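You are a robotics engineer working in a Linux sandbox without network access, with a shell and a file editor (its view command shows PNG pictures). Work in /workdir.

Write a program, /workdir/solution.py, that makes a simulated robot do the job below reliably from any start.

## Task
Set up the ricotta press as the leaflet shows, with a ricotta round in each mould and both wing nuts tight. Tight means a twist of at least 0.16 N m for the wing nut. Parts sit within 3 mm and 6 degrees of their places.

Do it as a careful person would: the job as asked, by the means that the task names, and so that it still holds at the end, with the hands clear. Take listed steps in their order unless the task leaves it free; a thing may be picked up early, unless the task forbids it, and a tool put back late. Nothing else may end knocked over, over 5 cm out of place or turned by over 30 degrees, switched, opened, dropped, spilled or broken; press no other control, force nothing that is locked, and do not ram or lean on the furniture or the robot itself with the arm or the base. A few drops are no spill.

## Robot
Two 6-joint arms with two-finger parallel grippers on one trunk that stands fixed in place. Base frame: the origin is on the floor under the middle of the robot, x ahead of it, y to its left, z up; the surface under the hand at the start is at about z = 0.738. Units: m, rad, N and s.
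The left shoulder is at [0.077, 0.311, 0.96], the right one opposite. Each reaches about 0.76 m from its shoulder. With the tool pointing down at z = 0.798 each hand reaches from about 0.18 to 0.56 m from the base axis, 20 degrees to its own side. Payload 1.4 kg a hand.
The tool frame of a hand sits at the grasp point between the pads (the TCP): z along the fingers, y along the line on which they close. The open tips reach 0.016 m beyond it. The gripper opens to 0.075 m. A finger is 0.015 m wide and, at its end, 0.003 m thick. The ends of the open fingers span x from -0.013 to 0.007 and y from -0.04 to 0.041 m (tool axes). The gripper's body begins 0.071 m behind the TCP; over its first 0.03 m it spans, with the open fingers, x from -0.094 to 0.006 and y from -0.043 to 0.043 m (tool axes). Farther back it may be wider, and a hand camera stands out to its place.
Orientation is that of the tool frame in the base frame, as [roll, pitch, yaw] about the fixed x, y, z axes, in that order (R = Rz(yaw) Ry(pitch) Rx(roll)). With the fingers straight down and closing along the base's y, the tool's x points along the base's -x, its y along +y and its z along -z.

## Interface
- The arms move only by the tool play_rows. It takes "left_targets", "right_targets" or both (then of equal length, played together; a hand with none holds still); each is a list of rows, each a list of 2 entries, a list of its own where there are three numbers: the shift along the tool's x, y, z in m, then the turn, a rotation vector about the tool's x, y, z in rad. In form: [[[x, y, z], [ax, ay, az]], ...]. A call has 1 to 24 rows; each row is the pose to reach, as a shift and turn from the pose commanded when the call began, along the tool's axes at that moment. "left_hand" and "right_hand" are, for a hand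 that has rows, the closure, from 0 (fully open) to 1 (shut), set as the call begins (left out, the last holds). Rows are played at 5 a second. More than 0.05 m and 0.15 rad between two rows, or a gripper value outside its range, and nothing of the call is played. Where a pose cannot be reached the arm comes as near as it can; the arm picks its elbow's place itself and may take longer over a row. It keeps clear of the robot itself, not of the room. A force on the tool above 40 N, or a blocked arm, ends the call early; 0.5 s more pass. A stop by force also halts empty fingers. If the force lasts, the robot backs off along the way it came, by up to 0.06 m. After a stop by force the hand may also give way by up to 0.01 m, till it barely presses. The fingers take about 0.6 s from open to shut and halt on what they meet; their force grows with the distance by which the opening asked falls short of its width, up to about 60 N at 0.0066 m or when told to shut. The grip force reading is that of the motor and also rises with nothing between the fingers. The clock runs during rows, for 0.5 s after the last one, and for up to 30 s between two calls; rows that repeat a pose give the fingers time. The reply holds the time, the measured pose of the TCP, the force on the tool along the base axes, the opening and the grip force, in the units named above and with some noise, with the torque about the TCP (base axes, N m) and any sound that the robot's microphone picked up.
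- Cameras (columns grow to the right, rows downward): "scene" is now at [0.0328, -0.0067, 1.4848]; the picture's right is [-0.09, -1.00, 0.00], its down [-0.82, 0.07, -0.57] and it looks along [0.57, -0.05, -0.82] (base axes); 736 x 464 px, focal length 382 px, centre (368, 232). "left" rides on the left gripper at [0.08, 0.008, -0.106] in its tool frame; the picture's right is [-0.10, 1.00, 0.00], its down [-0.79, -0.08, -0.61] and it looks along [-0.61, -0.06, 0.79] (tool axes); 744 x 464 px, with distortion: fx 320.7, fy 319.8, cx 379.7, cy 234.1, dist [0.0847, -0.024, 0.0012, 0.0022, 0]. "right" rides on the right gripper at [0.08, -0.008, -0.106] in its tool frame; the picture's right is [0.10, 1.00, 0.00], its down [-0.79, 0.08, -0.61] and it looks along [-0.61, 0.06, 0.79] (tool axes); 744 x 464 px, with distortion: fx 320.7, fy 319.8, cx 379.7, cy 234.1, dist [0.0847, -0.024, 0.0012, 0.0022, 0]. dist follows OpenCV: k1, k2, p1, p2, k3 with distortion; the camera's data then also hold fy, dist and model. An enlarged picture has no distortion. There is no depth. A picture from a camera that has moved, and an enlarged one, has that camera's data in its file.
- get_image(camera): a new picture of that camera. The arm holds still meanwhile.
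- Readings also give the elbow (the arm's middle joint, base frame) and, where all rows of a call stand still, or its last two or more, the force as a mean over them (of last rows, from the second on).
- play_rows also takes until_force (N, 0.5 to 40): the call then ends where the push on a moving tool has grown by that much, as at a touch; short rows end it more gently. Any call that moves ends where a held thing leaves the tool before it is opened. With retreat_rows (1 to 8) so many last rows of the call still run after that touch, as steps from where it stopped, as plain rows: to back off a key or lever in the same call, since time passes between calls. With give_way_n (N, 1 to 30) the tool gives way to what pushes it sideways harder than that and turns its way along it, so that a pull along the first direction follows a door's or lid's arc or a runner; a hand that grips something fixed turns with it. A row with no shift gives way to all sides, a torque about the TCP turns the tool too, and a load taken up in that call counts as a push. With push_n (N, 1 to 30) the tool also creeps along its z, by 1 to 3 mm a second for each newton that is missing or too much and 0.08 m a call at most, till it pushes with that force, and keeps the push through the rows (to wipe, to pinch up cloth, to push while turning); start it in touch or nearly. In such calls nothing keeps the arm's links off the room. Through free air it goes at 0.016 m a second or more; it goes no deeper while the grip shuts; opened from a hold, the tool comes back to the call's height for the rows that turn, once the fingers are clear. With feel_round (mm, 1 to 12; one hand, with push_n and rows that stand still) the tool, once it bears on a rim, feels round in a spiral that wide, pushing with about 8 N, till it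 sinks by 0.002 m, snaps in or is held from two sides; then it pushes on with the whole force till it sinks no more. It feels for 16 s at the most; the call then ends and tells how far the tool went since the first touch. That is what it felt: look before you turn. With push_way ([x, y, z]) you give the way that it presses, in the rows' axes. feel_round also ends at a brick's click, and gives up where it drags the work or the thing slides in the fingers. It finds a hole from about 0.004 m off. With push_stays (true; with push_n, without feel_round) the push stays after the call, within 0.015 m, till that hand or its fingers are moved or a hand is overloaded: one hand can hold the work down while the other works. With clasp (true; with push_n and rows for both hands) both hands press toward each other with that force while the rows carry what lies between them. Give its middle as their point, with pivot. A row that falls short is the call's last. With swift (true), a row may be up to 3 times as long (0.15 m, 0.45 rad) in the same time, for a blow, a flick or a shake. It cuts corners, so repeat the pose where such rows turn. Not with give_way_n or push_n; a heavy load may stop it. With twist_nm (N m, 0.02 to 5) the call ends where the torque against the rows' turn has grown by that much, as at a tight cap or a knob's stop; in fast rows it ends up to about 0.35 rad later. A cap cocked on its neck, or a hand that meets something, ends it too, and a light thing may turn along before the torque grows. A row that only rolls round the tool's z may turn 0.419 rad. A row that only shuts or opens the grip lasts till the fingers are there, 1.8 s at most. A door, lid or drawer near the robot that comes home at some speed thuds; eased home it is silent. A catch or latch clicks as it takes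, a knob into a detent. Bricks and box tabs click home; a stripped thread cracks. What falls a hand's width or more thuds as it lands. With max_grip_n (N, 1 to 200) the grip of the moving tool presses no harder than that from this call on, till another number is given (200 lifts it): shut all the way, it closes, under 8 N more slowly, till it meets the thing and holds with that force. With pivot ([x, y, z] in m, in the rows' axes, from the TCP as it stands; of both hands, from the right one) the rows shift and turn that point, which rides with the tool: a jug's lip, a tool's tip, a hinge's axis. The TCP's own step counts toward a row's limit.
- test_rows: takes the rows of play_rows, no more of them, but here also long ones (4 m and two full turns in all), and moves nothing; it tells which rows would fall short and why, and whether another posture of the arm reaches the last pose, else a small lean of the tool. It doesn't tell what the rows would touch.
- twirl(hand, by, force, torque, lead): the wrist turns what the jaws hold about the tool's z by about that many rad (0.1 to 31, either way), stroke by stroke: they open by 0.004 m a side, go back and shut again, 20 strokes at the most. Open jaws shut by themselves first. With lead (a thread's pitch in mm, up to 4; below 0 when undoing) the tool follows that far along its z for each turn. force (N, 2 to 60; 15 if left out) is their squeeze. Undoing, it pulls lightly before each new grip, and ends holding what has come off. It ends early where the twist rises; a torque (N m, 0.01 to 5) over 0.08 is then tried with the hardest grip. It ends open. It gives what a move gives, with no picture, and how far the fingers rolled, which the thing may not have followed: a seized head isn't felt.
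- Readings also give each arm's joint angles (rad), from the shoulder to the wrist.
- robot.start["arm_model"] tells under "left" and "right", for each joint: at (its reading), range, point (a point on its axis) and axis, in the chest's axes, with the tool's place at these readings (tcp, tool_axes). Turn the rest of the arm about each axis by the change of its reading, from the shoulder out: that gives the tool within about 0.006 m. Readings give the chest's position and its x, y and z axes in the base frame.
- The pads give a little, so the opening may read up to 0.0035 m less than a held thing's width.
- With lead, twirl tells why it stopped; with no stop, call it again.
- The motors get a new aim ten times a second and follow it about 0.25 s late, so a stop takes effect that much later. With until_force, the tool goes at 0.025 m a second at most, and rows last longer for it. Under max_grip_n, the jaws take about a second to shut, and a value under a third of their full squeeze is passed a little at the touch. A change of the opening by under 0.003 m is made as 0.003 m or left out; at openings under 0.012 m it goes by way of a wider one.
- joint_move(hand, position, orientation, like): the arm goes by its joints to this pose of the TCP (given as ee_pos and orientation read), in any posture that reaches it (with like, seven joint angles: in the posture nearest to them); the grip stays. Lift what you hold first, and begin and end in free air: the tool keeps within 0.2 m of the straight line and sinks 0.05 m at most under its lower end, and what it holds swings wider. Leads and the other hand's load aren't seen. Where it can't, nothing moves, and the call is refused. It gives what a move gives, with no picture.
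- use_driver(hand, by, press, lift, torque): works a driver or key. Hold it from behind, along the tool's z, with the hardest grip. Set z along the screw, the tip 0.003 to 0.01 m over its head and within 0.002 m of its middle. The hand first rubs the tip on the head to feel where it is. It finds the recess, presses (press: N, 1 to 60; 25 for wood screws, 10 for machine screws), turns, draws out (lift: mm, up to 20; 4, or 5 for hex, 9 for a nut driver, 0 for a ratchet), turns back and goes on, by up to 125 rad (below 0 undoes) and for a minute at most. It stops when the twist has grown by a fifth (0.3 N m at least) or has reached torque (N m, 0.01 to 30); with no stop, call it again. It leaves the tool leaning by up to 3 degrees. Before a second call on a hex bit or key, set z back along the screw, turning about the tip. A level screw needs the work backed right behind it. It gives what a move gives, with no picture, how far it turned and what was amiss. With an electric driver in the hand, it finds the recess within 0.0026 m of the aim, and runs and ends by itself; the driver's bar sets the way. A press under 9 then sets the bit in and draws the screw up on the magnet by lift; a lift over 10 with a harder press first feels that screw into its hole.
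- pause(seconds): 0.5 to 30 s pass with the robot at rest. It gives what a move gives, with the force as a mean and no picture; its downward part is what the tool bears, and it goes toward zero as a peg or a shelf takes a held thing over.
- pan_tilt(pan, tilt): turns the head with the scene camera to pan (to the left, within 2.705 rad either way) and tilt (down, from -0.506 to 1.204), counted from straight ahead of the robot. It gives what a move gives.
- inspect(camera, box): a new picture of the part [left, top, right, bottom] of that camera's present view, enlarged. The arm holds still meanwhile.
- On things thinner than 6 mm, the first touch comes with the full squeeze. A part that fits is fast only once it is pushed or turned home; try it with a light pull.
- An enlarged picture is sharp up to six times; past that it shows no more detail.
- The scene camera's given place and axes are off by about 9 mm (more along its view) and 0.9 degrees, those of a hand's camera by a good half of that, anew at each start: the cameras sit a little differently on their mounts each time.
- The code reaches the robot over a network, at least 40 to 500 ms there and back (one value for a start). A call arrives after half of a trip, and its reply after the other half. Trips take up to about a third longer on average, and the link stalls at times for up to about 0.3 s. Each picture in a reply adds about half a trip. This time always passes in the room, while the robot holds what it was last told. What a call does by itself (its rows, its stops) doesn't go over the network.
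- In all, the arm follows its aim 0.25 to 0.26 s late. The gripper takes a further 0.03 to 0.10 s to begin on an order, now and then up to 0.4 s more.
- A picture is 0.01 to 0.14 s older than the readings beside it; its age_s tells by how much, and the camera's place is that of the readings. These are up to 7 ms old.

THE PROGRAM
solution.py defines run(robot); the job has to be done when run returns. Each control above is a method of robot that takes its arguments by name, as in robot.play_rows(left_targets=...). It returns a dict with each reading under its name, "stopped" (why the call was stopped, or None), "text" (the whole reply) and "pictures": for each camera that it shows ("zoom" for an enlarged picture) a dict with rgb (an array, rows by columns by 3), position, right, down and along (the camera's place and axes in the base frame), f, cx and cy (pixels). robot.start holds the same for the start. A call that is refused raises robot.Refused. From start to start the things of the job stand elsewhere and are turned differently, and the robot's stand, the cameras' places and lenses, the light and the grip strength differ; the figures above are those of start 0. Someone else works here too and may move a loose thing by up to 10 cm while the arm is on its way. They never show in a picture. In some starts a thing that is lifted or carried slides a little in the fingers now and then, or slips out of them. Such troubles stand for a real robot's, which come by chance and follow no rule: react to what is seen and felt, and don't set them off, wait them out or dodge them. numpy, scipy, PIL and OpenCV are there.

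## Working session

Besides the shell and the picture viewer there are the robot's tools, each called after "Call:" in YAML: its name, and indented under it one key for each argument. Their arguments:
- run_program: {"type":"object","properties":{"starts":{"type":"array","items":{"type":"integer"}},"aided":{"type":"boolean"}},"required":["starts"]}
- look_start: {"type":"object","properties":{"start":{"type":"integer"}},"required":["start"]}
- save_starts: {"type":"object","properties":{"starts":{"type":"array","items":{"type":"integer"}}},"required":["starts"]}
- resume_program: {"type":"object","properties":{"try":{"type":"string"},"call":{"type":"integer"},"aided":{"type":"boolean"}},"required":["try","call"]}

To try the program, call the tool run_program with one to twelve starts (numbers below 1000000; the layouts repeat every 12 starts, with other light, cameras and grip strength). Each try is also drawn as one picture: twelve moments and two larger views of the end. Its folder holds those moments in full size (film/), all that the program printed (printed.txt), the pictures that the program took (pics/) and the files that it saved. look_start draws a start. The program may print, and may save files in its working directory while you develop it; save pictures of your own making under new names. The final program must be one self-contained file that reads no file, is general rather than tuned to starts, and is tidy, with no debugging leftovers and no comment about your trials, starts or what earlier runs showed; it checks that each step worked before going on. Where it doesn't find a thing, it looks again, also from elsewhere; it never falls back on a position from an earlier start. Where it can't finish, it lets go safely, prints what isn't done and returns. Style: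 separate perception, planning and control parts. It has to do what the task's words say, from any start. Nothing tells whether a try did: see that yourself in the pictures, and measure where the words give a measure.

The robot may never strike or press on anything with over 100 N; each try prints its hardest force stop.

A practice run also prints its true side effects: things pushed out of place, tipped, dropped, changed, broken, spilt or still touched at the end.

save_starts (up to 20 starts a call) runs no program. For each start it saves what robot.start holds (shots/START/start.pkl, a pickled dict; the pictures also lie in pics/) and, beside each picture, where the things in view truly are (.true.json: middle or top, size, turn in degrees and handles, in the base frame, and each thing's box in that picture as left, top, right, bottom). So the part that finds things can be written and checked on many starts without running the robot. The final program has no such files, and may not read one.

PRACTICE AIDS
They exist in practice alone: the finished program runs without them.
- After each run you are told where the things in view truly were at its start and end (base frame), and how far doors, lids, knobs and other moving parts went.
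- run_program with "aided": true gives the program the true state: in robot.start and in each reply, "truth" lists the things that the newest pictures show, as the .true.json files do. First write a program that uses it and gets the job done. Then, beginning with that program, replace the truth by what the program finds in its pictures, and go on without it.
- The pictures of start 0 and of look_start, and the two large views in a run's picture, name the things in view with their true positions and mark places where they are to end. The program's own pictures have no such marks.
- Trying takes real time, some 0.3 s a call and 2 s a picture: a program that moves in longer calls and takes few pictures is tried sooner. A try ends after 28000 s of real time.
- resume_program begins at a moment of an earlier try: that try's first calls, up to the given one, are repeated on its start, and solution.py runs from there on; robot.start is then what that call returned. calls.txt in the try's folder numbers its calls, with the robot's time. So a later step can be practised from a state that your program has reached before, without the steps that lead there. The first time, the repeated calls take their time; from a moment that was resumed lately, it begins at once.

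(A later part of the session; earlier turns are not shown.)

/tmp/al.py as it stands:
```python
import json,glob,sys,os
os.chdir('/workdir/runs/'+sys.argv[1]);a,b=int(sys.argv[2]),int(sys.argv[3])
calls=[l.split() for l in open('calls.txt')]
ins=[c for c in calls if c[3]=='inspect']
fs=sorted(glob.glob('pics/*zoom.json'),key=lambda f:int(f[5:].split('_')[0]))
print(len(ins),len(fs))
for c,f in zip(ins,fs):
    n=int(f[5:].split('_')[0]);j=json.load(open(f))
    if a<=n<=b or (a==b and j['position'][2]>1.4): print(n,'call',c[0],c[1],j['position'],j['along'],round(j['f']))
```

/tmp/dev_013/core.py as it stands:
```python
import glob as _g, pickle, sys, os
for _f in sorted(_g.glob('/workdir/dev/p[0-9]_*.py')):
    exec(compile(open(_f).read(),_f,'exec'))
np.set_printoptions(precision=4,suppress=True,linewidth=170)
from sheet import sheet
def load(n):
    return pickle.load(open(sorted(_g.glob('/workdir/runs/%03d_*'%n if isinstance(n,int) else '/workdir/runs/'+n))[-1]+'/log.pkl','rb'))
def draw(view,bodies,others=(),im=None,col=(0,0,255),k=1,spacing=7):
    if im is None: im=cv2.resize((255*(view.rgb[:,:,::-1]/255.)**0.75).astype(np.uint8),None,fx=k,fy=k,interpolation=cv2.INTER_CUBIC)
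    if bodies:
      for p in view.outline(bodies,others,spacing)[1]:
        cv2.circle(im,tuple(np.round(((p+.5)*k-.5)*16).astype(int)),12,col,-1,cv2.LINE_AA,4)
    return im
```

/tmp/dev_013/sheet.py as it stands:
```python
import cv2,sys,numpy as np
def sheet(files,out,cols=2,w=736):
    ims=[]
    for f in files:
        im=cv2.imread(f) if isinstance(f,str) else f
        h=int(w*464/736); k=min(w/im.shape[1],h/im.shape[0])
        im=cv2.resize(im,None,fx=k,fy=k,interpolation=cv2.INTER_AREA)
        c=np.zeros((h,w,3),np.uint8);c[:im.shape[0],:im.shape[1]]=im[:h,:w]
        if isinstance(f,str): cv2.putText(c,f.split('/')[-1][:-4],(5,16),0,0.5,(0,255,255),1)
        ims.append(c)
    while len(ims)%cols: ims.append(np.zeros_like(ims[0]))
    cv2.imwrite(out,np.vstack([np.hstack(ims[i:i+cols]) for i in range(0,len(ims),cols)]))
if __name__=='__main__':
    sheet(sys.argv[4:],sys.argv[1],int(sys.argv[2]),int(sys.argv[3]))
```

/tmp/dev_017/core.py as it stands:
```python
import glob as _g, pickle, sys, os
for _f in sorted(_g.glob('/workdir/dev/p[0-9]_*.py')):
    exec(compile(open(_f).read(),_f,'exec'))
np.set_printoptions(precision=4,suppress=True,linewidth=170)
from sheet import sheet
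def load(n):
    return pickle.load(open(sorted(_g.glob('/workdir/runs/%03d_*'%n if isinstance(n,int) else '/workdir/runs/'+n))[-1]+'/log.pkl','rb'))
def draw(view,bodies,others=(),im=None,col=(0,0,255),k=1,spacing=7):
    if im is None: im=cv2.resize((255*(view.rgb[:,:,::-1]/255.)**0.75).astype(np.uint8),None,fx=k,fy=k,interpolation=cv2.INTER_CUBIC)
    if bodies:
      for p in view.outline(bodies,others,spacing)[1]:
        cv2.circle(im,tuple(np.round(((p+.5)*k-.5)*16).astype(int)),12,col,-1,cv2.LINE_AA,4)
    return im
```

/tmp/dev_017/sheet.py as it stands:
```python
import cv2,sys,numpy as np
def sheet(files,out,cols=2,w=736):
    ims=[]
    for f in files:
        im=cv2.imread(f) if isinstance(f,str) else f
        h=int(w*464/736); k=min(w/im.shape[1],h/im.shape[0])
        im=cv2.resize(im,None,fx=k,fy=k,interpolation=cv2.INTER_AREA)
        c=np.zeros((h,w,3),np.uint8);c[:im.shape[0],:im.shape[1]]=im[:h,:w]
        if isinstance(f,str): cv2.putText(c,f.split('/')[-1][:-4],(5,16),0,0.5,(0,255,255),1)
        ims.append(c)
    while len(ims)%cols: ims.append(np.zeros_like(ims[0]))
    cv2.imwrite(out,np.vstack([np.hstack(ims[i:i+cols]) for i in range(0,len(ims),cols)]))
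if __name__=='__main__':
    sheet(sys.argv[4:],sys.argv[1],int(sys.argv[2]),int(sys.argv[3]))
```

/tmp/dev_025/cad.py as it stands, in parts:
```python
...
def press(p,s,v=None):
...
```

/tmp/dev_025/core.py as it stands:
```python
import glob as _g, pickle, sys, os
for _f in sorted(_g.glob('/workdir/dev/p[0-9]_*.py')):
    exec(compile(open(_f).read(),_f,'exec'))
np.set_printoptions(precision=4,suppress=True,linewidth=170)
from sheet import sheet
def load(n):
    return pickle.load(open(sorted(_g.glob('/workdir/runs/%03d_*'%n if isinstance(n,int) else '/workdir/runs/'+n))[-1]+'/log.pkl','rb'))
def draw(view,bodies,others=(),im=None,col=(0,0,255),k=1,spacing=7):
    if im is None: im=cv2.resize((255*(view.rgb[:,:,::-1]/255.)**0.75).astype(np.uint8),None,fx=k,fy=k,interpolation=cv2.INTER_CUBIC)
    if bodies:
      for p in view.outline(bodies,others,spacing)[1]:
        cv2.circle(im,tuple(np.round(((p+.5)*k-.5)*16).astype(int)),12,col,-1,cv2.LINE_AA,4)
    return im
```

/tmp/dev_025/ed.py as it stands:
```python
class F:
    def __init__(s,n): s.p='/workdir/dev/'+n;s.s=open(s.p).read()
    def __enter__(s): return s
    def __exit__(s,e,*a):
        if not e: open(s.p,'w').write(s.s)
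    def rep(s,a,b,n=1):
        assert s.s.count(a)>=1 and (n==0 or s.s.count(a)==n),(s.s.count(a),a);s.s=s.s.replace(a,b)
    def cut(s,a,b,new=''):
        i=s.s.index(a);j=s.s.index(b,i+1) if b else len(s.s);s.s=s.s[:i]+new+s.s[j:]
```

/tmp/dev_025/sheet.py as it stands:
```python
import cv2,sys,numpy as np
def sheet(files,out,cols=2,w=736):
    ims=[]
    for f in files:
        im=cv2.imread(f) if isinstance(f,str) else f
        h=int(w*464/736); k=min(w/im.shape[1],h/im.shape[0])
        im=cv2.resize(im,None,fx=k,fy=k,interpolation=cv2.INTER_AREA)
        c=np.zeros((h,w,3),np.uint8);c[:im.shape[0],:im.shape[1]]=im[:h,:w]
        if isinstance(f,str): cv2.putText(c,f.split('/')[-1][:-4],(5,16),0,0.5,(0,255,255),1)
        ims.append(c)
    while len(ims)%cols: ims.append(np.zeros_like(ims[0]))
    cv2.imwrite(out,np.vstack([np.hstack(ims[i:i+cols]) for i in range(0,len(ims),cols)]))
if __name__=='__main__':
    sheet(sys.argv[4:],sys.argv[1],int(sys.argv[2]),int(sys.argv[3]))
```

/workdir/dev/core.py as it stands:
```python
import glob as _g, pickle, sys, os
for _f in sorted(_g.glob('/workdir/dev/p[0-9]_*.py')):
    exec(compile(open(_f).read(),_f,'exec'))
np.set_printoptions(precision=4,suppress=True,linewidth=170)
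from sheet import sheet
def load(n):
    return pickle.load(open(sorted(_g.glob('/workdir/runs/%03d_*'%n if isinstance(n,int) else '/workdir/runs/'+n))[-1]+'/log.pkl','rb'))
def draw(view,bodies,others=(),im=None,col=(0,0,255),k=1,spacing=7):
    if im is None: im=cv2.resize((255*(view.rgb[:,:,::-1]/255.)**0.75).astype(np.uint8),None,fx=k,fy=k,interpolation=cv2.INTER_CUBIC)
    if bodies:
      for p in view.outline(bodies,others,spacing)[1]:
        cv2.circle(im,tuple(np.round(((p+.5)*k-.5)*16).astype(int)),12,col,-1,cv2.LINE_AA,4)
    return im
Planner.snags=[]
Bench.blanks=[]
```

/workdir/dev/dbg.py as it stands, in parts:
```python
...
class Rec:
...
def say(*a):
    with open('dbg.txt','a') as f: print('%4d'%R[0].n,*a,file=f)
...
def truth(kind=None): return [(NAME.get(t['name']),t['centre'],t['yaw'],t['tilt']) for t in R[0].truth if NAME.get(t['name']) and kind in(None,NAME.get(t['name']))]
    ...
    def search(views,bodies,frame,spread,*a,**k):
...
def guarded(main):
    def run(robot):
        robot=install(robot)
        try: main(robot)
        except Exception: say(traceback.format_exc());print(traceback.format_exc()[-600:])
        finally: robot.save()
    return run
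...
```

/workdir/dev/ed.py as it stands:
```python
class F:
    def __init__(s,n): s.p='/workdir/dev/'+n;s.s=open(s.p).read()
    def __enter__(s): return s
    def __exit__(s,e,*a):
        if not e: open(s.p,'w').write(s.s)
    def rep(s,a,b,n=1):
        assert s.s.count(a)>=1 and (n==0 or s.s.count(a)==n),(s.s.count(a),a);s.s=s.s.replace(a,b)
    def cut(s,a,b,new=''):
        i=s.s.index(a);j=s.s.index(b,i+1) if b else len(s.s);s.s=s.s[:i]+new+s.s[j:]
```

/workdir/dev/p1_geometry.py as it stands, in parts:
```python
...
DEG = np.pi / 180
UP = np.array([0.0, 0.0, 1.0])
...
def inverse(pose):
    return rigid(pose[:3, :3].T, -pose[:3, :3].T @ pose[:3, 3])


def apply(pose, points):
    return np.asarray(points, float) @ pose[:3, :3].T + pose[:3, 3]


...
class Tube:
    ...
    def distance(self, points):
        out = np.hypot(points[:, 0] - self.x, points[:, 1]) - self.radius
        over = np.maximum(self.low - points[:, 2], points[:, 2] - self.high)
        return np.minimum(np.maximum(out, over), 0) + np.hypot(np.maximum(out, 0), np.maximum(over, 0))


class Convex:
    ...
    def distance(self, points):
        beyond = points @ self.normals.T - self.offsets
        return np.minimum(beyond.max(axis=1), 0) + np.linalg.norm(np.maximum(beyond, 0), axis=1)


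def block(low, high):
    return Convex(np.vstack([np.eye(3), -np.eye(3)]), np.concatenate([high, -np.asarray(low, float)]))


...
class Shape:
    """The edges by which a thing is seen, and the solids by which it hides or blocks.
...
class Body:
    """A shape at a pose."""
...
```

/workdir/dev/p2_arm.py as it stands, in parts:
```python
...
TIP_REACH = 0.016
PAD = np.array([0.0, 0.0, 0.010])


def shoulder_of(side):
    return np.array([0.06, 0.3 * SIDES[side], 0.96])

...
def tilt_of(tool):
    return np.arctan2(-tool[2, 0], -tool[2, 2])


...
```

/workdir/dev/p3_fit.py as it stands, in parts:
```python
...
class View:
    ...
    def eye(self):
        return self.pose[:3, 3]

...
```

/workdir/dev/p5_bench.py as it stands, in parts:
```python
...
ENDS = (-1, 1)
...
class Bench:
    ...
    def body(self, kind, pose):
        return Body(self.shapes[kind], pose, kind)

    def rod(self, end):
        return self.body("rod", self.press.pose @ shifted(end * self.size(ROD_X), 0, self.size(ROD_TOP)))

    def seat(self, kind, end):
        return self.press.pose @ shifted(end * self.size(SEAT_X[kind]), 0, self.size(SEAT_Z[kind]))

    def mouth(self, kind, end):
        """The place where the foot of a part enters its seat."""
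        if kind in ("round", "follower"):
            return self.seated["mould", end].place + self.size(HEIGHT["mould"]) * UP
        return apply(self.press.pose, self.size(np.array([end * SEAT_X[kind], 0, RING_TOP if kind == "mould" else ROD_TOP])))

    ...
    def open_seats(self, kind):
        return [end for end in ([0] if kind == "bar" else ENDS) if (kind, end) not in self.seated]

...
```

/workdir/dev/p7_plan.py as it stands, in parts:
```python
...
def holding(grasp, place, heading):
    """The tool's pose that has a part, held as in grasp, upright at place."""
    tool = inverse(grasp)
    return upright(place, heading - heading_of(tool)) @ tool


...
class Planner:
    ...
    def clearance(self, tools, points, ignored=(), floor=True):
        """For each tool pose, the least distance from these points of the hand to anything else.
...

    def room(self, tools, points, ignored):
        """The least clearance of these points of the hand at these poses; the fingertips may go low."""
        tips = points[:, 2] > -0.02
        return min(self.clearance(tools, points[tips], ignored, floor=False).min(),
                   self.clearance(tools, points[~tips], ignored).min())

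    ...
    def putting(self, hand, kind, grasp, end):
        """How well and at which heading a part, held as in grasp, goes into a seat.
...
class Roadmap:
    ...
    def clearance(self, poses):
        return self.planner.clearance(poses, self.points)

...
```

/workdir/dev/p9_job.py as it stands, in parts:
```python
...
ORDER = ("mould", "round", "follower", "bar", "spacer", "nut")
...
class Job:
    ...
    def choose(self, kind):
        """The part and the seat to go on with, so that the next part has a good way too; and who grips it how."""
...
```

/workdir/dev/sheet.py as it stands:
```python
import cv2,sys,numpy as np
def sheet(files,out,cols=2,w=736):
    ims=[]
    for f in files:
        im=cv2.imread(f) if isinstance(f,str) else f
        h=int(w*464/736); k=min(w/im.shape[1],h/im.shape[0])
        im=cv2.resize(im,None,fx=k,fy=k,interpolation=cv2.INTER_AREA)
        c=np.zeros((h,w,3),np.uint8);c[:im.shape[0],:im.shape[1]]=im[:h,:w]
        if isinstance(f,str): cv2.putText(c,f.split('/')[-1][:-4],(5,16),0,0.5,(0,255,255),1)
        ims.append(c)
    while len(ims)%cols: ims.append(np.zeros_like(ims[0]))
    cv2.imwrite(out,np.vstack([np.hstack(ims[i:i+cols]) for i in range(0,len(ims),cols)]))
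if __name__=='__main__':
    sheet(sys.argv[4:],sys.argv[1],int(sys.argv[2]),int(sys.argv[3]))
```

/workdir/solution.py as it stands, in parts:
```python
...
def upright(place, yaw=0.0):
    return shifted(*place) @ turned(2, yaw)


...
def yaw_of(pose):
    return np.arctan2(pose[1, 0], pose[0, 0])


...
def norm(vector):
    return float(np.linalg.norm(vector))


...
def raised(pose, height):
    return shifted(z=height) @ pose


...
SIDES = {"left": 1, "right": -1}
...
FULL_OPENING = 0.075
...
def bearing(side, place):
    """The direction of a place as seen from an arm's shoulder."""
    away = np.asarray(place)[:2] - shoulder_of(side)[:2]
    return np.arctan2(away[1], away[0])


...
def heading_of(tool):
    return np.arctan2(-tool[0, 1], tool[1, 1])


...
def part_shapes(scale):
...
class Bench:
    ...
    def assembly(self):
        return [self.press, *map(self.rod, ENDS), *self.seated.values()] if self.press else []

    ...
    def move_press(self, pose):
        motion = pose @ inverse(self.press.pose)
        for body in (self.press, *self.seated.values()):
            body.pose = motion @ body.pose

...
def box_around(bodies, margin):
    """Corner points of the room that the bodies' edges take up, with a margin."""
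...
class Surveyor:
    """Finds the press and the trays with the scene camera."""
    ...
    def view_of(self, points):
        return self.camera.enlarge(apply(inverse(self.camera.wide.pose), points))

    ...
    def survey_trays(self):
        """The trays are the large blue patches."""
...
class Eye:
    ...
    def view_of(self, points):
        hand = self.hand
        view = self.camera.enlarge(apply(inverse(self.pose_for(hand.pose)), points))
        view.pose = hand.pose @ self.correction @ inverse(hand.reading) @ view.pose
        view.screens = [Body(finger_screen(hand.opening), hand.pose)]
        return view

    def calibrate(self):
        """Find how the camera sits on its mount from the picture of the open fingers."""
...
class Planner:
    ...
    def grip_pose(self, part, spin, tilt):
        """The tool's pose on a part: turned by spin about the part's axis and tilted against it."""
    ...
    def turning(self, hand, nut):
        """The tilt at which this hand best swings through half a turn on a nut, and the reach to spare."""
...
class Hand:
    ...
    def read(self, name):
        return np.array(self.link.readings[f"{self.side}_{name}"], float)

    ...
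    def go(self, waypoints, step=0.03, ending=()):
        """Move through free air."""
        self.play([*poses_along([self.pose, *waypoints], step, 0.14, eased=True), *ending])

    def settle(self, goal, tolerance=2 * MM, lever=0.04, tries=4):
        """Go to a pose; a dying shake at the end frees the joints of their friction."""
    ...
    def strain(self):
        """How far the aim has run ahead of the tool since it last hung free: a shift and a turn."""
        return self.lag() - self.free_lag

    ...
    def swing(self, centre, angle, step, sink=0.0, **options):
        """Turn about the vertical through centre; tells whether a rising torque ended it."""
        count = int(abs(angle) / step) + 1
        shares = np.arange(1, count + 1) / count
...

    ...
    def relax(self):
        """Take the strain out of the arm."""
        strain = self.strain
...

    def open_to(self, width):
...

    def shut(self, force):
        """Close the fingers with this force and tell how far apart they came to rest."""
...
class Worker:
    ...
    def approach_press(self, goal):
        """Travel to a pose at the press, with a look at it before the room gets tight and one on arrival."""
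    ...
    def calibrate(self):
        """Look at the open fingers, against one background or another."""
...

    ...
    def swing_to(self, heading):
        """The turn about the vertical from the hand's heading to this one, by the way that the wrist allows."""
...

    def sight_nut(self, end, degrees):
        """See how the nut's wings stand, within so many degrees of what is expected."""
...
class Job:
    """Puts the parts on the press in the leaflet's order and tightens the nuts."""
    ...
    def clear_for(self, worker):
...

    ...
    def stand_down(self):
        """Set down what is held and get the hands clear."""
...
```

View /tmp/a.png

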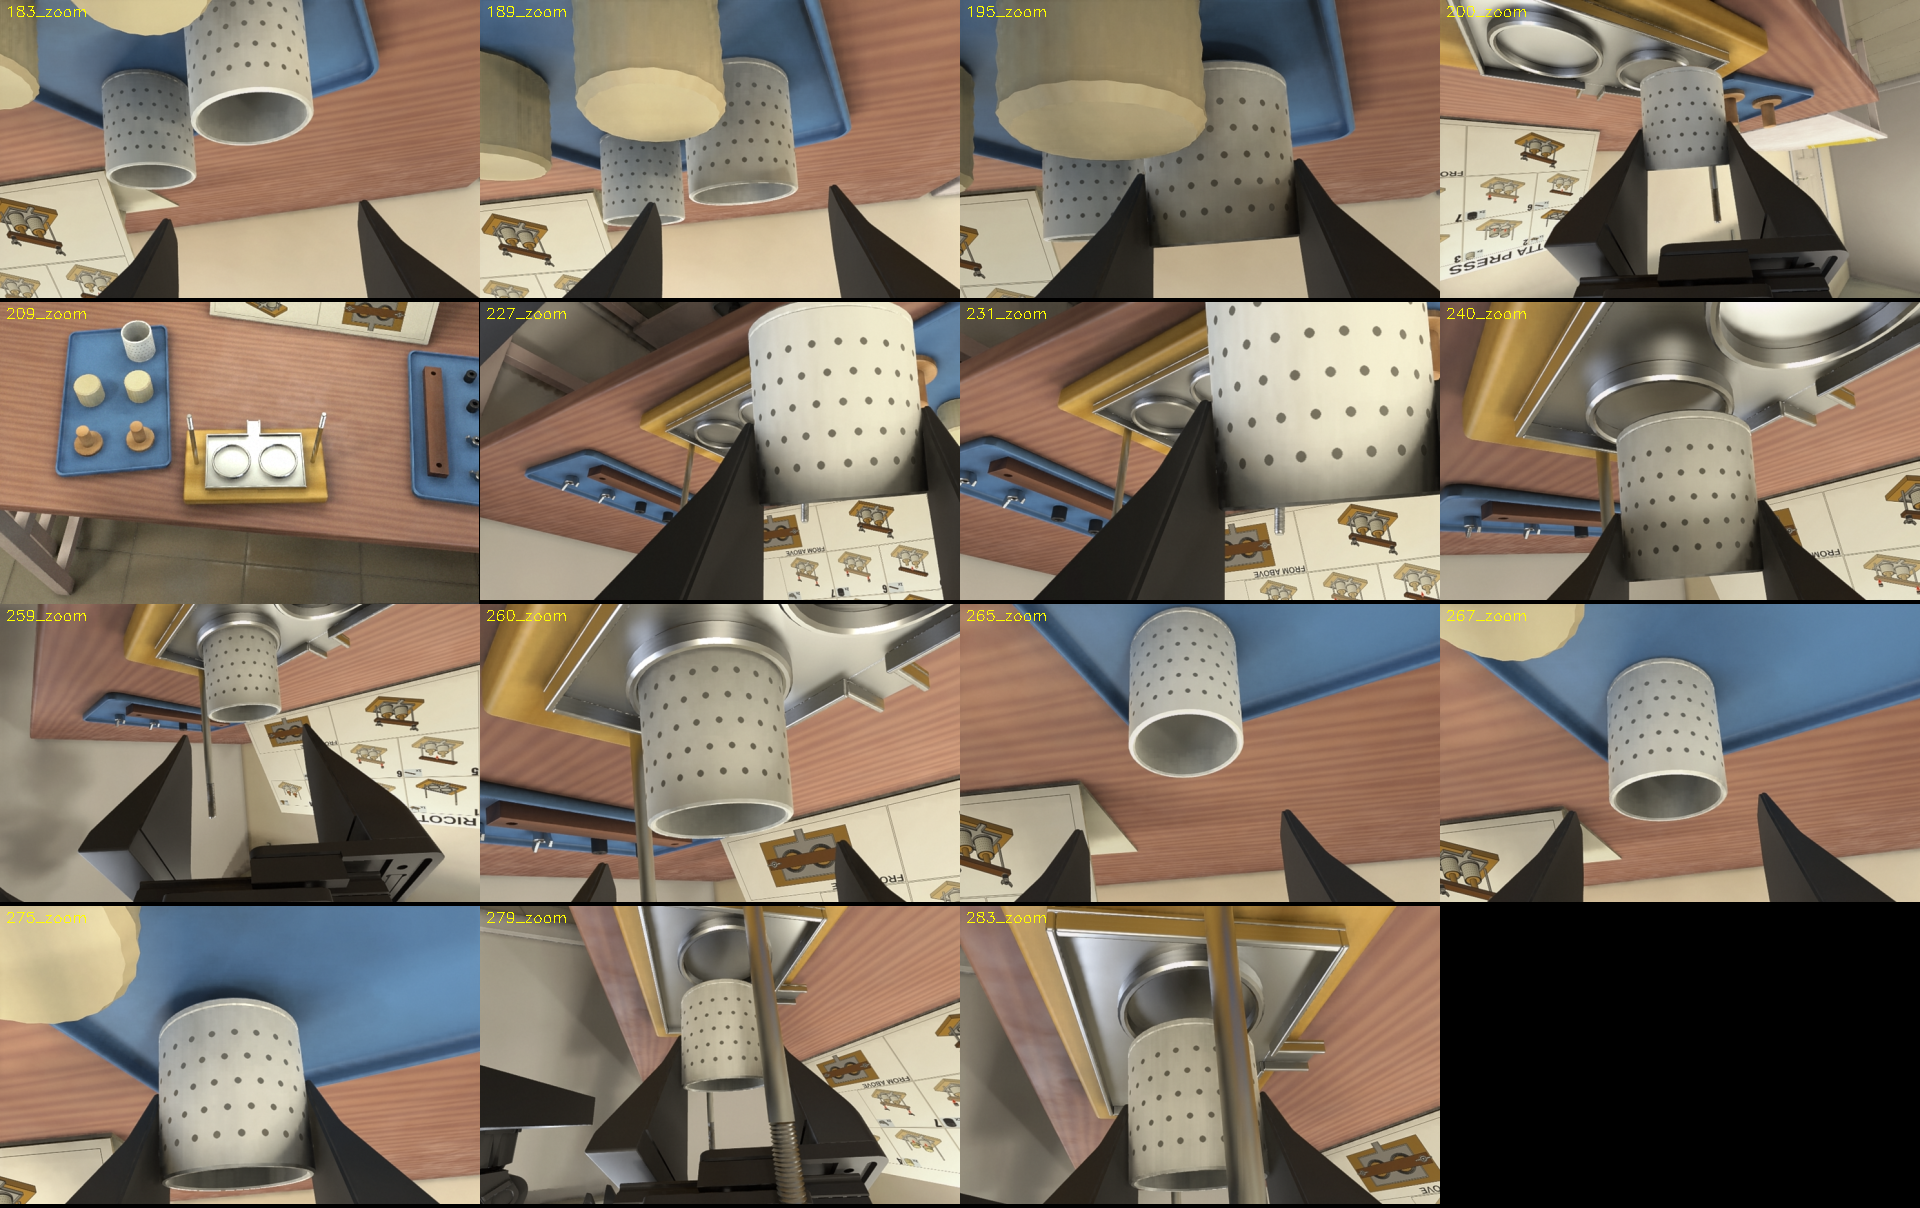

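```bash
cd /workdir/runs/035_start216 && python3 /tmp/al.py 035_start216 430 560 | grep -v ", 1.4"; python3 ../../dev/sheet.py /tmp/a.png 4 480 $(ls pics/*zoom.png | sort -V | awk -F'[/_]' '$2>=300 && $2<=389 || $2>=405 && $2<=470') film/0[34]*.png; ls film
```

```text
210 210
432 call 383 708.7 [0.3626, 0.1936, 0.8526] [0.2367, -0.9091, -0.343] 577
437 call 387 717.5 [0.363, 0.1901, 0.8629] [0.2547, -0.9046, -0.3418] 501
462 call 411 762.2 [0.36, 0.2055, 0.8845] [0.2395, -0.9157, -0.3229] 330
463 call 412 762.9 [0.36, 0.2055, 0.8845] [0.2395, -0.9157, -0.3229] 602
467 call 416 780.9 [0.5746, 0.3728, 0.956] [-0.1998, -0.5684, -0.7981] 484
469 call 418 785.0 [0.5801, 0.362, 0.9201] [-0.239, -0.5424, -0.8054] 440
477 call 425 798.5 [0.5771, 0.364, 0.9043] [-0.2577, -0.5364, -0.8036] 738
480 call 428 811.2 [0.2226, 0.0485, 1.0312] [0.5291, 0.3698, -0.7638] 389
483 call 431 817.8 [0.3343, -0.042, 0.983] [0.4849, 0.4014, -0.777] 330
485 call 433 821.4 [0.337, -0.048, 0.9703] [0.4945, 0.3958, -0.7738] 613
508 call 455 858.4 [0.3361, -0.0481, 0.9685] [0.4953, 0.3915, -0.7755] 330
509 call 456 859.1 [0.3361, -0.0481, 0.9685] [0.4953, 0.3915, -0.7755] 743
513 call 460 869.8 [0.4429, 0.2418, 0.9366] [0.7186, -0.2175, -0.6606] 504
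516 call 463 876.8 [0.4461, 0.2342, 0.895] [0.7237, -0.2134, -0.6562] 444
524 call 470 890.0 [0.4448, 0.2328, 0.8815] [0.6965, -0.2102, -0.686] 680
526 call 472 896.4 [0.3288, 0.1497, 1.0899] [0.4852, -0.5771, -0.657] 534
529 call 475 902.5 [0.3242, 0.1656, 0.9648] [0.4685, -0.5817, -0.6648] 343
531 call 477 906.0 [0.3294, 0.1583, 0.9555] [0.4702, -0.5825, -0.663] 551
549 call 494 930.7 [0.3273, 0.1606, 0.954] [0.468, -0.5812, -0.6657] 335
550 call 495 931.5 [0.3273, 0.1606, 0.954] [0.468, -0.5812, -0.6657] 692
554 call 499 950.7 [0.3734, 0.2272, 0.9599] [0.5768, -0.1767, -0.7976] 467
556 call 501 954.9 [0.3766, 0.2284, 0.9259] [0.5673, -0.1999, -0.7989] 432
00_0s.png
01_46s.png
02_119s.png
03_192s.png
04_309s.png
05_607s.png
06_752s.png
07_1032s.png
08_1279s.png
09_1583s.png
10_2167s.png
11_2321s.png
```

View /tmp/a.png

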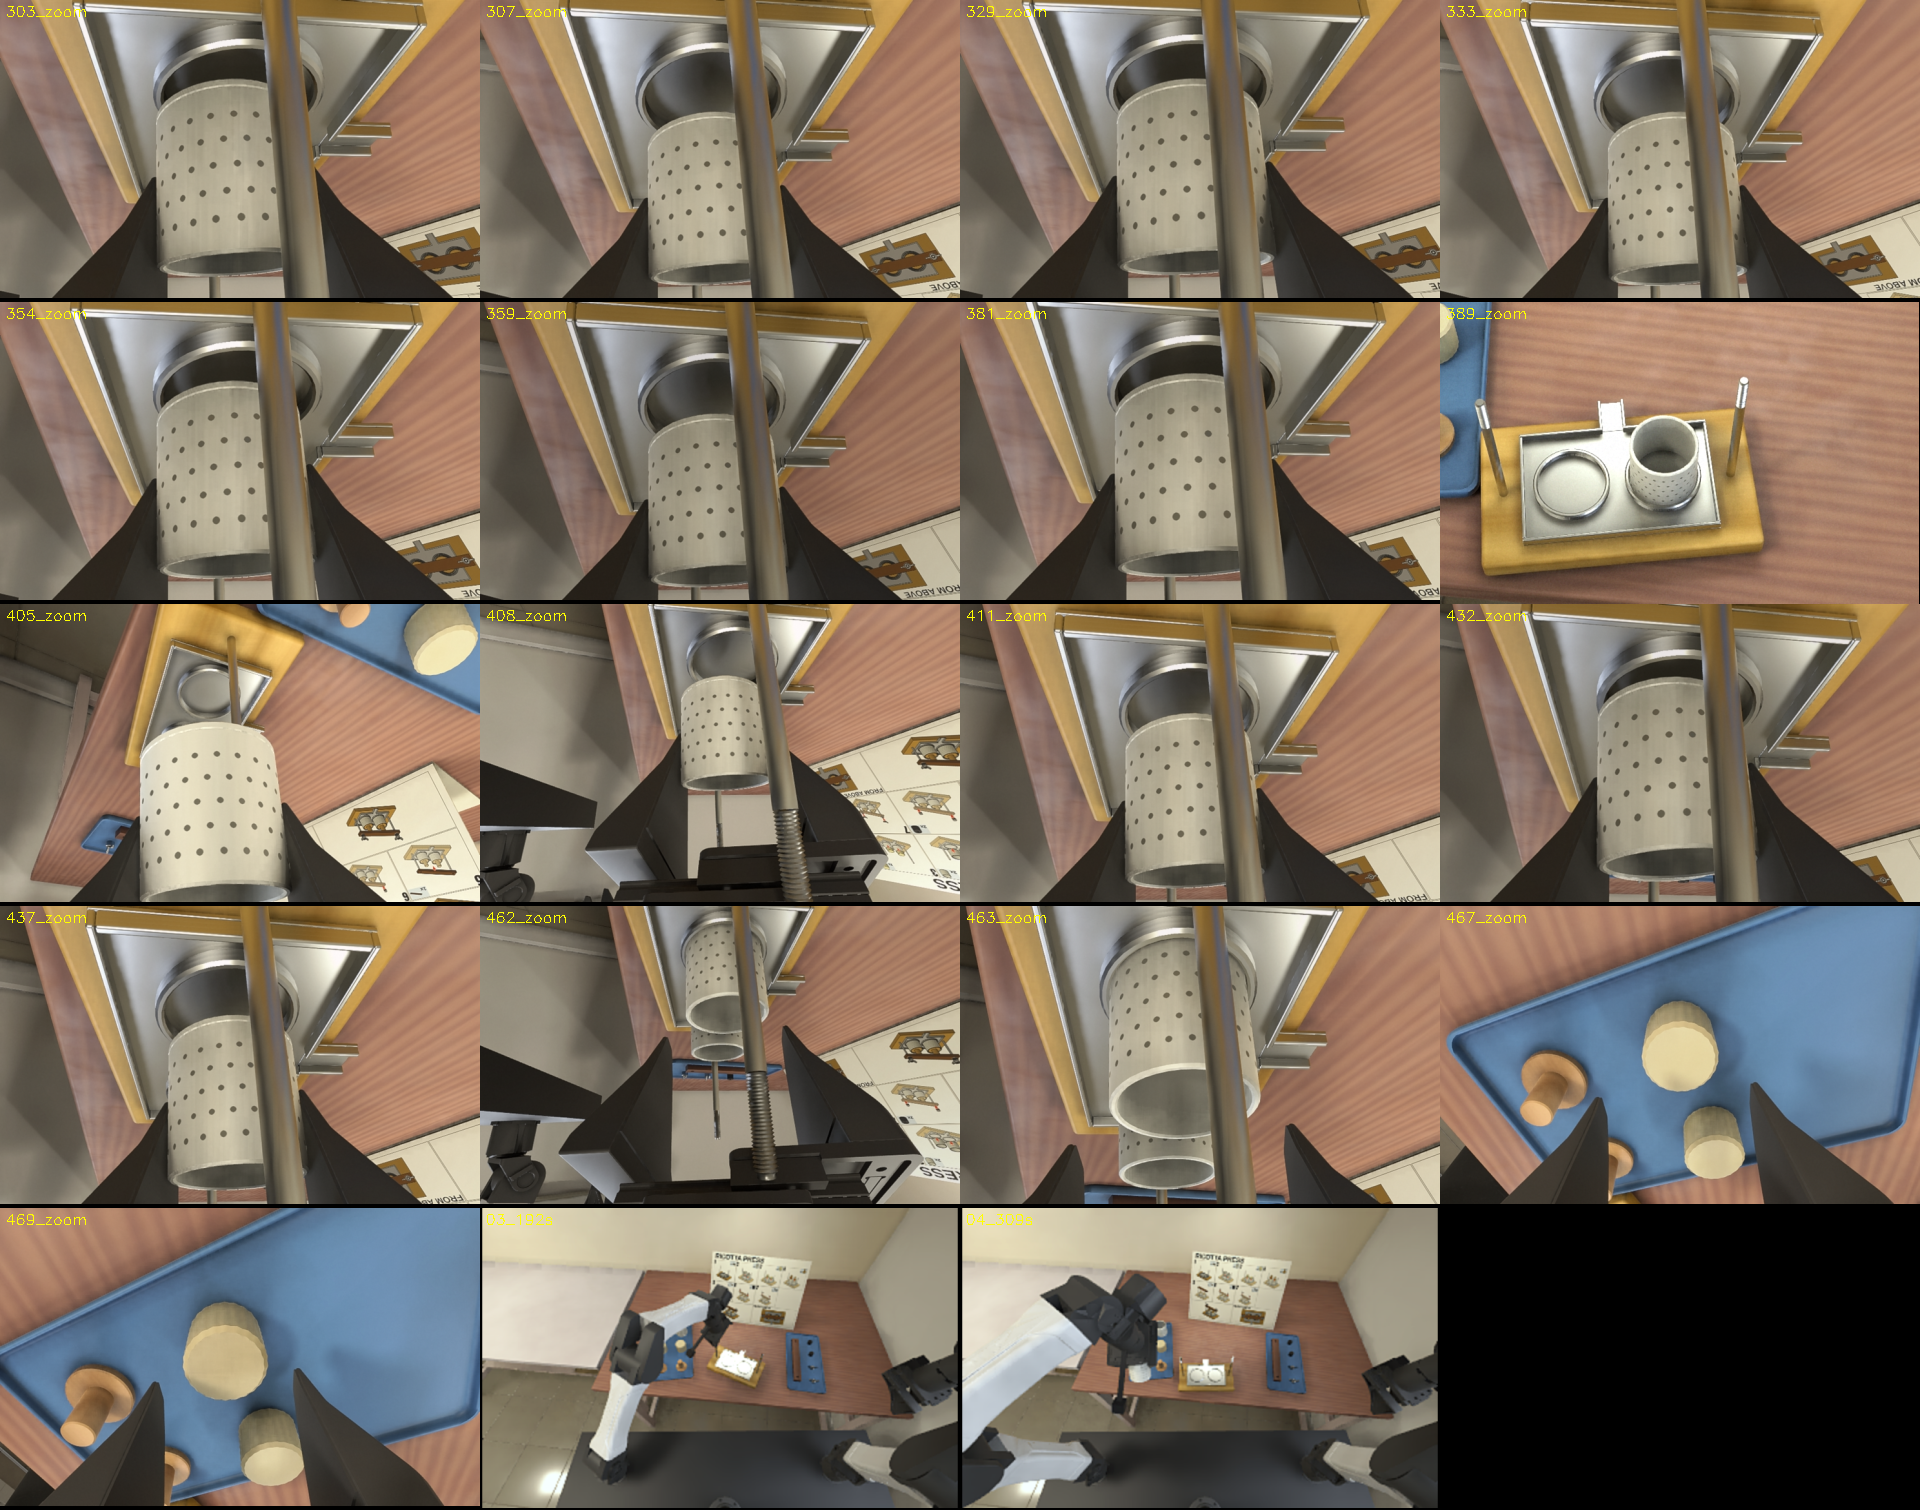

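```bash
cd /workdir/dev && cat > /tmp/pl.py <<'E'
import sys; sys.path.insert(0,'/workdir/dev')
from core import *
import core,glob,dbg
dbg.say=lambda *a:None
BULK=Body(Shape(solids=[block([-0.094,-0.043,-0.116],[0.006,0.043,-0.071]),block([-0.08,-0.036,-0.2],[-0.008,0.036,-0.116]),block([0,-0.012,-0.128],[0.07,0.012,-0.116]),block([0.068,-0.024,-0.13],[0.104,0.024,-0.098])]),np.eye(4))
for d in sorted(glob.glob('/workdir/runs/'+sys.argv[1])):
    f=sorted(glob.glob(d+'/ck_*ready.pkl'),key=lambda s:int(s.split('ck_')[1].split('_')[0]))[0]
    j=pickle.load(open(f,'rb'));b=j.bench;line=d[-3:]
    for kind in ORDER[:4]:
        while b.open_seats(kind):
            try: part,end,w,tool=j.choose(kind)
            except Trouble as t: line+=' '+str(t);break
            g=inverse(tool)@part.pose;worth,h=j.planner.putting(w.hand,kind,g,end)
            low=b.seat(kind,end)[:3,3] if kind!='round' else b.mouth(kind,end)-.024*UP
            t=holding(g,low,h)
            gap=min(BULK.distance(apply(inverse(t),b.rod(e).place-np.outer(np.linspace(0,.06,7),UP))).min() for e in ENDS)-.004
            line+=' | %s%s %2d %5.2f %3d'%(kind[0],w.hand.side[0],round(tilt_of(tool)/DEG),worth,gap*1e3)
            b.loose.remove(part);b.seated[kind,end]=b.body(kind,b.seat(kind,end))
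    print(line,flush=True)
E
time python3 /tmp/pl.py '030_*' > /tmp/pl_before.txt; cat /tmp/pl_before.txt
```

```text
182 | ml 48  0.85  37 | ml 40  0.96  24 | rl 40  0.99  47 | rl 12  0.99  16 | fl 32  0.96  24 | fl  8  1.00  21 | br 20  0.48  33
183 | ml 40  0.97  31 | ml 16  0.86  10 | rl 12  0.93  10 | rl  0  1.00  34 | fl 32  0.97  31 | fl  0  1.00  36 | br 20  0.49  33
184 | ml 44  0.97  34 | ml 12  0.71  10 | rl  0  0.87  21 | rl  4  1.00  20 | fl  0  0.88  22 | fl  0  1.00  30 | br 20  0.43  34
185 | ml 48  0.84  36 | ml 40  0.79  21 | rl  0  0.82  26 | rl 12  0.97  14 | fl  0  0.80  31 | fl  4  1.00  21 | br 16  0.43  39
186 | ml 48  0.45  34 | ml 40  0.96  15 | rl 36  0.97  33 | rl  8  1.00  21 | fl 32  0.97  33 | fl  8  1.00  24 | br 20  0.47  33
187 | ml 16  0.81  10 | ml 40  0.96  24 | rl  0  0.79  29 | rl  0  0.99  28 | fr 24  0.96  15 | fl  4  1.00  26 | br 20  0.49  34
188 | ml 20  0.52   5 | ml 40  0.96  22 | rl 36  0.97  40 | rl  8  1.00  20 | fl 32  0.97  40 | fl  8  1.00  23 | br 20  0.50  33
189 | ml 39  0.96  22 | ml 16  0.85  11 | rl 40  0.99  48 | rl  4  1.00  24 | fl 32  0.97  39 | fl  4  1.00  27 | br 20  0.49  33
190 | ml  0  0.88  17 | ml  4  0.82  10 | rl  0  0.82  28 | rl  4  1.00  17 | fl  0  0.82  32 | fl  4  1.00  23 | br 20  0.46  35
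191 | ml 44  0.97  31 | mr 44  0.95  21 | rl 36  0.96  14 | rl 16  0.99  16 | fr 24  0.93  16 | fl 16  1.00  14 | br  0  0.38  56
192 | ml 47  0.58  35 | ml 40  0.74  14 | rl 36  0.96  14 | rl 12  0.99  14 | fl 32  0.78  14 | fl  4  0.98  27 | br 16  0.40  40
193 | ml 48  0.82  41 | ml 40  0.96  31 | rl 12  0.92  10 | rl  4  1.00  23 | fl  0  0.86  33 | fl  0  1.00  31 | br 16  0.50  37
real	4m28.059s
user	4m27.952s
sys	0m0.096s
```

```bash
cd /workdir/dev && python3 - <<'E'
from ed import F
with F('p2_arm.py') as f:
    f.rep('''PAD = np.array([0.0, 0.0, 0.010])
''','''PAD = np.array([0.0, 0.0, 0.010])
HAND_BULK = Body(Shape(solids=[block([-0.094, -0.043, -0.116], [0.006, 0.043, -0.071]),
                               block([0.0, -0.012, -0.128], [0.07, 0.012, -0.116]),
                               block([0.068, -0.024, -0.13], [0.104, 0.024, -0.098])]), np.eye(4))
''')
with F('p7_plan.py') as f:
    f.rep('''    def room(self, tools''','''    def over_rods(self, tools):
        """For each tool pose, the gap from the hand's bulk to the rods, which could slip between its points."""
        tools = np.asarray(tools)
        if not self.bench.press:
            return np.ones(len(tools))
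        points = np.array([self.bench.rod(end).place - depth * UP for end in ENDS for depth in (0.002, 0.02, 0.04)])
        local = (points - tools[:, None, :3, 3]) @ tools[:, :3, :3]
        return HAND_BULK.distance(local.reshape(-1, 3)).reshape(len(tools), -1).min(axis=1) - 0.004

    def room(self, tools''')
    f.rep('''                   self.clearance(tools, points[~tips], ignored).min())''','''                   self.clearance(tools, points[~tips], ignored).min(), self.over_rods(tools).min())''')
    f.rep('''        return self.planner.clearance(poses, self.points)''','''        return np.minimum(self.planner.clearance(poses, self.points), self.planner.over_rods(poses))''')
E
time python3 /tmp/pl.py '030_start1[89][278]' ; cd ..; ls runs/034_start205/ck*; tail -3 runs/034_start205/calls.txt; /tmp/L 034_start205 540 600 | cut -c1-150 | tail -40
```

```text
182 | ml 48  0.85  37 | ml 40  0.96  24 | rl 40  0.99  47 | rl 12  0.99  16 | fl 32  0.96  24 | fl  8  1.00  21 | br 20  0.48  33
187 | ml 16  0.62  10 | ml 40  0.96  24 | rl  0  0.79  29 | rl  0  0.99  28 | fr 24  0.96  15 | fl  4  1.00  26 | br 20  0.49  34
188 | ml 48  0.43  37 | ml 40  0.96  22 | rl 36  0.97  40 | rl  8  1.00  20 | fl 32  0.97  40 | fl  8  1.00  23 | br 20  0.50  33
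192 | ml 47  0.58  35 | ml 40  0.74  14 | rl 44  1.00  39 | rl 16  0.96  16 | fl 32  0.78  14 | fl  4  0.98  27 | br 16  0.40  40
runs/034_start205/ck_584_ready.pkl
runs/034_start205/ck_624_nut.pkl
runs/034_start205/ck_684_nut.pkl
runs/034_start205/ck_742_nut.pkl
runs/034_start205/ck_791_nut.pkl
runs/034_start205/ck_842_nut.pkl
1153 2219.8 s play_rows
1154 2220.8 s play_rows
1155 2221.0 s inspect
 541 swing 180 False strain [0.6 2.2 0.7] 0.6 Mz -0.01 op 74.6
 542 fit locate nut 3 sc 0.51 n 360 cost 0.0 [ 0.1 0.1 -0.3] [-0.1 -0. 0. ]
 542 fit sight_nut nut 1 sc 0.53 n 179 cost 1.6 [-0.2 -0.3 0.4] [0. 0.1 0.6]
 542 nut z/s 160.2 -117 [(0.922, -117.0), (0.922, 177.0)] [('press', [0.38, 0.032, 0.833], -85.0, 0)]
 546 swing -180 False strain [ 1.5 3.8 -1. ] -0.4 Mz 0.05 op 17.8
 549 swing 181 False strain [-1.2 2.5 0.9] 0.4 Mz -0.02 op 74.9
 550 fit locate nut 3 sc 0.48 n 362 cost 0.0 [ 0.1 0.4 -0.1] [ 0.1 -0. -0. ]
 550 fit sight_nut nut 1 sc 0.49 n 180 cost 1.8 [-0.3 -0.1 0.3] [-0. 0.1 1. ]
 550 nut z/s 160.0 64 [(0.922, 64.0), (0.922, 177.0)] [('press', [0.381, 0.032, 0.833], -85.0, 0)]
 553 STOP play_rows stopped in row 7 (left hand): the torque grew by the amount asked; the commanded pose is now the measured one
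 553 swing -182 True strain [0. 0. 0.] 0.0 Mz -0.08 op 17.5
 556 swing 16 False strain [1. 2.3 3.1] 0.5 Mz 0.03 op 74.9
 557 fit locate nut 3 sc 0.56 n 390 cost 0.1 [0.7 0.2 0.6] [0.5 0.2 0.1]
 557 fit sight_nut nut 1 sc 0.50 n 179 cost 1.2 [-0.2 -0.1 0.1] [ 0. 0.1 -0.9]
 557 nut z/s 160.0 34 [(0.922, 34.0), (0.922, 177.0)] [('press', [0.381, 0.032, 0.833], -85.0, 0)]
 558 settle [ 0.8 -0.3 0.2] [-0.3 -0. -0.2]
 561 swing -4 False strain [-0.4 1. 0. ] -1.3 Mz 0.14 op 17.8
 562 swing -4 False strain [-0.7 0.9 0.1] -1.6 Mz 0.08 op 17.8
 563 swing -4 False strain [-1.4 1.1 -0.1] -1.4 Mz 0.05 op 17.5
 564 swing -4 False strain [-1.7 1.2 -0.2] -1.2 Mz 0.07 op 17.5
 565 swing -4 False strain [-1.9 1.1 -0.3] -2.1 Mz 0.22 op 17.5
 566 swing -1 False strain [-2. 1.1 -0.2] -2.2 Mz 0.18 op 17.5
 567 swing -1 False strain [-2. 1.1 -0.4] -2.3 Mz 0.19 op 17.5
 568 swing -1 False strain [-2.2 1.1 -0.3] -2.2 Mz 0.21 op 17.5
 569 swing -1 False strain [-2.1 1.2 -0.3] -2.4 Mz 0.25 op 17.5
 570 swing -1 False strain [-2.1 1.2 -0.3] -2.5 Mz 0.22 op 17.5
 571 swing -1 False strain [-2.3 1.3 -0.3] -2.4 Mz 0.26 op 17.5
 572 swing -1 False strain [-2.3 1.2 -0.3] -2.9 Mz 0.26 op 17.5
 573 swing -1 False strain [-2.4 1.3 -0.2] -2.5 Mz 0.25 op 17.5
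 574 swing -1 False strain [-2.4 1.4 -0.3] -2.6 Mz 0.28 op 17.5
 575 swing -1 False strain [-2.4 1.4 -0.3] -2.8 Mz 0.29 op 17.5
 576 swing -1 False strain [-2.4 1.4 -0.3] -3.1 Mz 0.27 op 17.5
 577 swing -1 False strain [-2.5 1.4 -0.2] -2.7 Mz 0.29 op 17.5
 578 swing -1 False strain [-2.5 1.5 -0.3] -3.0 Mz 0.31 op 17.5
 579 swing -1 False strain [-2.4 1.6 -0.3] -2.9 Mz 0.35 op 17.5
 582 screwed 1 0.3
 582 >> stand_down
 584 >> set_down
 585 >> set_down
 586 END {-1: np.float64(0.4), 1: np.float64(0.3)} [('mould', [-40.0, 7.0, 27.0], 0), ('follower', [-40.0, 7.0, 74.0], 0), ('spacer', [100.0
real	1m28.313s
user	1m28.428s
sys	0m0.044s
```

```bash
cd /workdir && for s in 219 221 210; do tail -1 runs/035_start$s/calls.txt; done; cat > dev/stub_twist.py <<'E'
import sys; sys.path.insert(0,'/workdir/dev')
from dbg import *
def run(robot): guarded(main)(robot)
def main(robot):
    pics={s:robot.get_image(camera=s)['pictures'][s] for s in SIDES}
    robot.start=dict(robot.start,pictures=pics)
    job=Job(robot);b=job.bench
    for w in job.workers: w.calibrate()
    job.surveyor=sv=Surveyor(job.link,b,0.0,1.0)
    p=[t for t in robot.truth if t['name']=='press base'][0]
    b.scale=p['size'][0]/.24;b.shapes=part_shapes(b.scale);b.table=p['foot_top_z'][0];b.scale_doubt=.005
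    b.press=b.body('press',upright([*p['centre'][:2],b.table],p['yaw']*DEG))
    for k in ORDER:
        for e in b.open_seats(k): b.seated[k,e]=b.body(k,b.seat(k,e))
    v=sv.view_of(box_around(b.assembly(),.06))
    for sp in (.02,.005):
        f=core.search([v],b.assembly(),b.press.pose,[sp,sp,sp,.01,.01,.03]);P=f.motion@b.press.pose;b.table=P[2,3];b.move_press(upright(P[:3,3],yaw_of(P)))
    sv.survey_trays()
    for end in ENDS:
        nut=b.seated['nut',end]
        w=max(job.workers,key=lambda each: job.planner.turning(each.hand,nut)[1]);h=w.hand;job.clear_for(w)
        tilt=job.planner.turning(h,nut)[0]
        def tool():
            return job.planner.grip_pose(nut,np.pi*np.round((bearing(h.side,nut.place)+.1-yaw_of(nut.pose))/np.pi),tilt)
        w.approach_press(raised(tool(),.03));w.sight_nut(end,90);h.swing(nut.place,w.swing_to(heading_of(tool())),.14);h.settle(raised(tool(),.004));w.sight_nut(end,30);h.settle(tool())
        def log(tag):
            robot.get_image(camera=h.side)
            n=min(truth('nut'),key=lambda t:norm(np.array(t[1])-h.place),default=None);pr=truth('press') or truth('bar')
            say('TW',end,tag,'hand %.1f'%(heading_of(h.pose)/DEG),'nut',n and n[2],'press',pr and pr[0][2],'Mz',h.read('moment')[2],'F',h.read('force'),'lag %.1f'%(h.strain[5]/DEG))
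        log('open');h.shut(60);log('shut')
        for k in range(14): h.swing(nut.place,3*DEG,.1,hold=3);log('undo')
        for k in range(40):
            h.swing(nut.place,-2*DEG,.1,hold=3);log('do')
            if h.read('moment')[2]>.55: break
        h.relax();h.open_to(FULL_OPENING);log('open');h.go([raised(h.pose,.03)],.012)
    job.stand_down()
E
cp dev/stub_twist.py solution.py
```

```text
918 1686.4 s play_rows
918 1993.2 s play_rows
1101 2384.0 s play_rows
```

Call:
resume_program:
  try: "035_start221"
  call: 918
  aided: true

```text
start 221: the program ran to its end; ended at 2317 s after 250 calls; force stops 0; side effects: none; picture: runs/036_start221/film.png
truly, at the start (base frame, m): press base middle [0.471, 0.001, 0.816], turned 20.0 degrees; cheese mould middle [0.628, 0.295, 0.765], turned -90.0 degrees; ricotta round middle [0.536, 0.295, 0.757], turned -90.0 degrees; wooden follower middle [0.445, 0.294, 0.76], turned -90.0 degrees; rod spacer middle [0.502, -0.299, 0.746], turned -90.0 degrees; cheese mould middle [0.628, 0.196, 0.765], turned -90.0 degrees; ricotta round middle [0.536, 0.196, 0.757], turned -90.0 degrees; wooden follower middle [0.445, 0.196, 0.76], turned -90.0 degrees; rod spacer middle [0.567, -0.298, 0.746], turned -90.0 degrees; pressing bar middle [0.466, -0.237, 0.744], turned 0.0 degrees; wing nut middle [0.432, -0.299, 0.747], turned -90.0 degrees; wing nut middle [0.367, -0.299, 0.747], turned -90.0 degrees; press bar tray middle [0.467, -0.27, 0.738], turned -90.0 degrees; curd tray middle [0.536, 0.245, 0.738], turned -90.0 degrees
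truly, at the end (base frame, m): press base middle [0.389, -0.012, 0.816], turned 82.0 degrees; cheese mould middle [0.388, 0.027, 0.786], turned -34.0 degrees; wooden follower middle [0.388, 0.027, 0.827], turned -130.0 degrees; rod spacer middle [0.369, -0.105, 0.876], turned -61.0 degrees; cheese mould middle [0.377, -0.049, 0.786], turned -154.0 degrees; wooden follower middle [0.378, -0.049, 0.827], turned -18.0 degrees; rod spacer middle [0.395, 0.085, 0.876], turned -42.0 degrees; pressing bar middle [0.382, -0.01, 0.859], turned 82.0 degrees; wing nut middle [0.37, -0.106, 0.897], turned 91.0 degrees; wing nut middle [0.395, 0.084, 0.897], turned 112.0 degrees; press bar tray middle [0.469, -0.27, 0.738], turned -90.0 degrees
```

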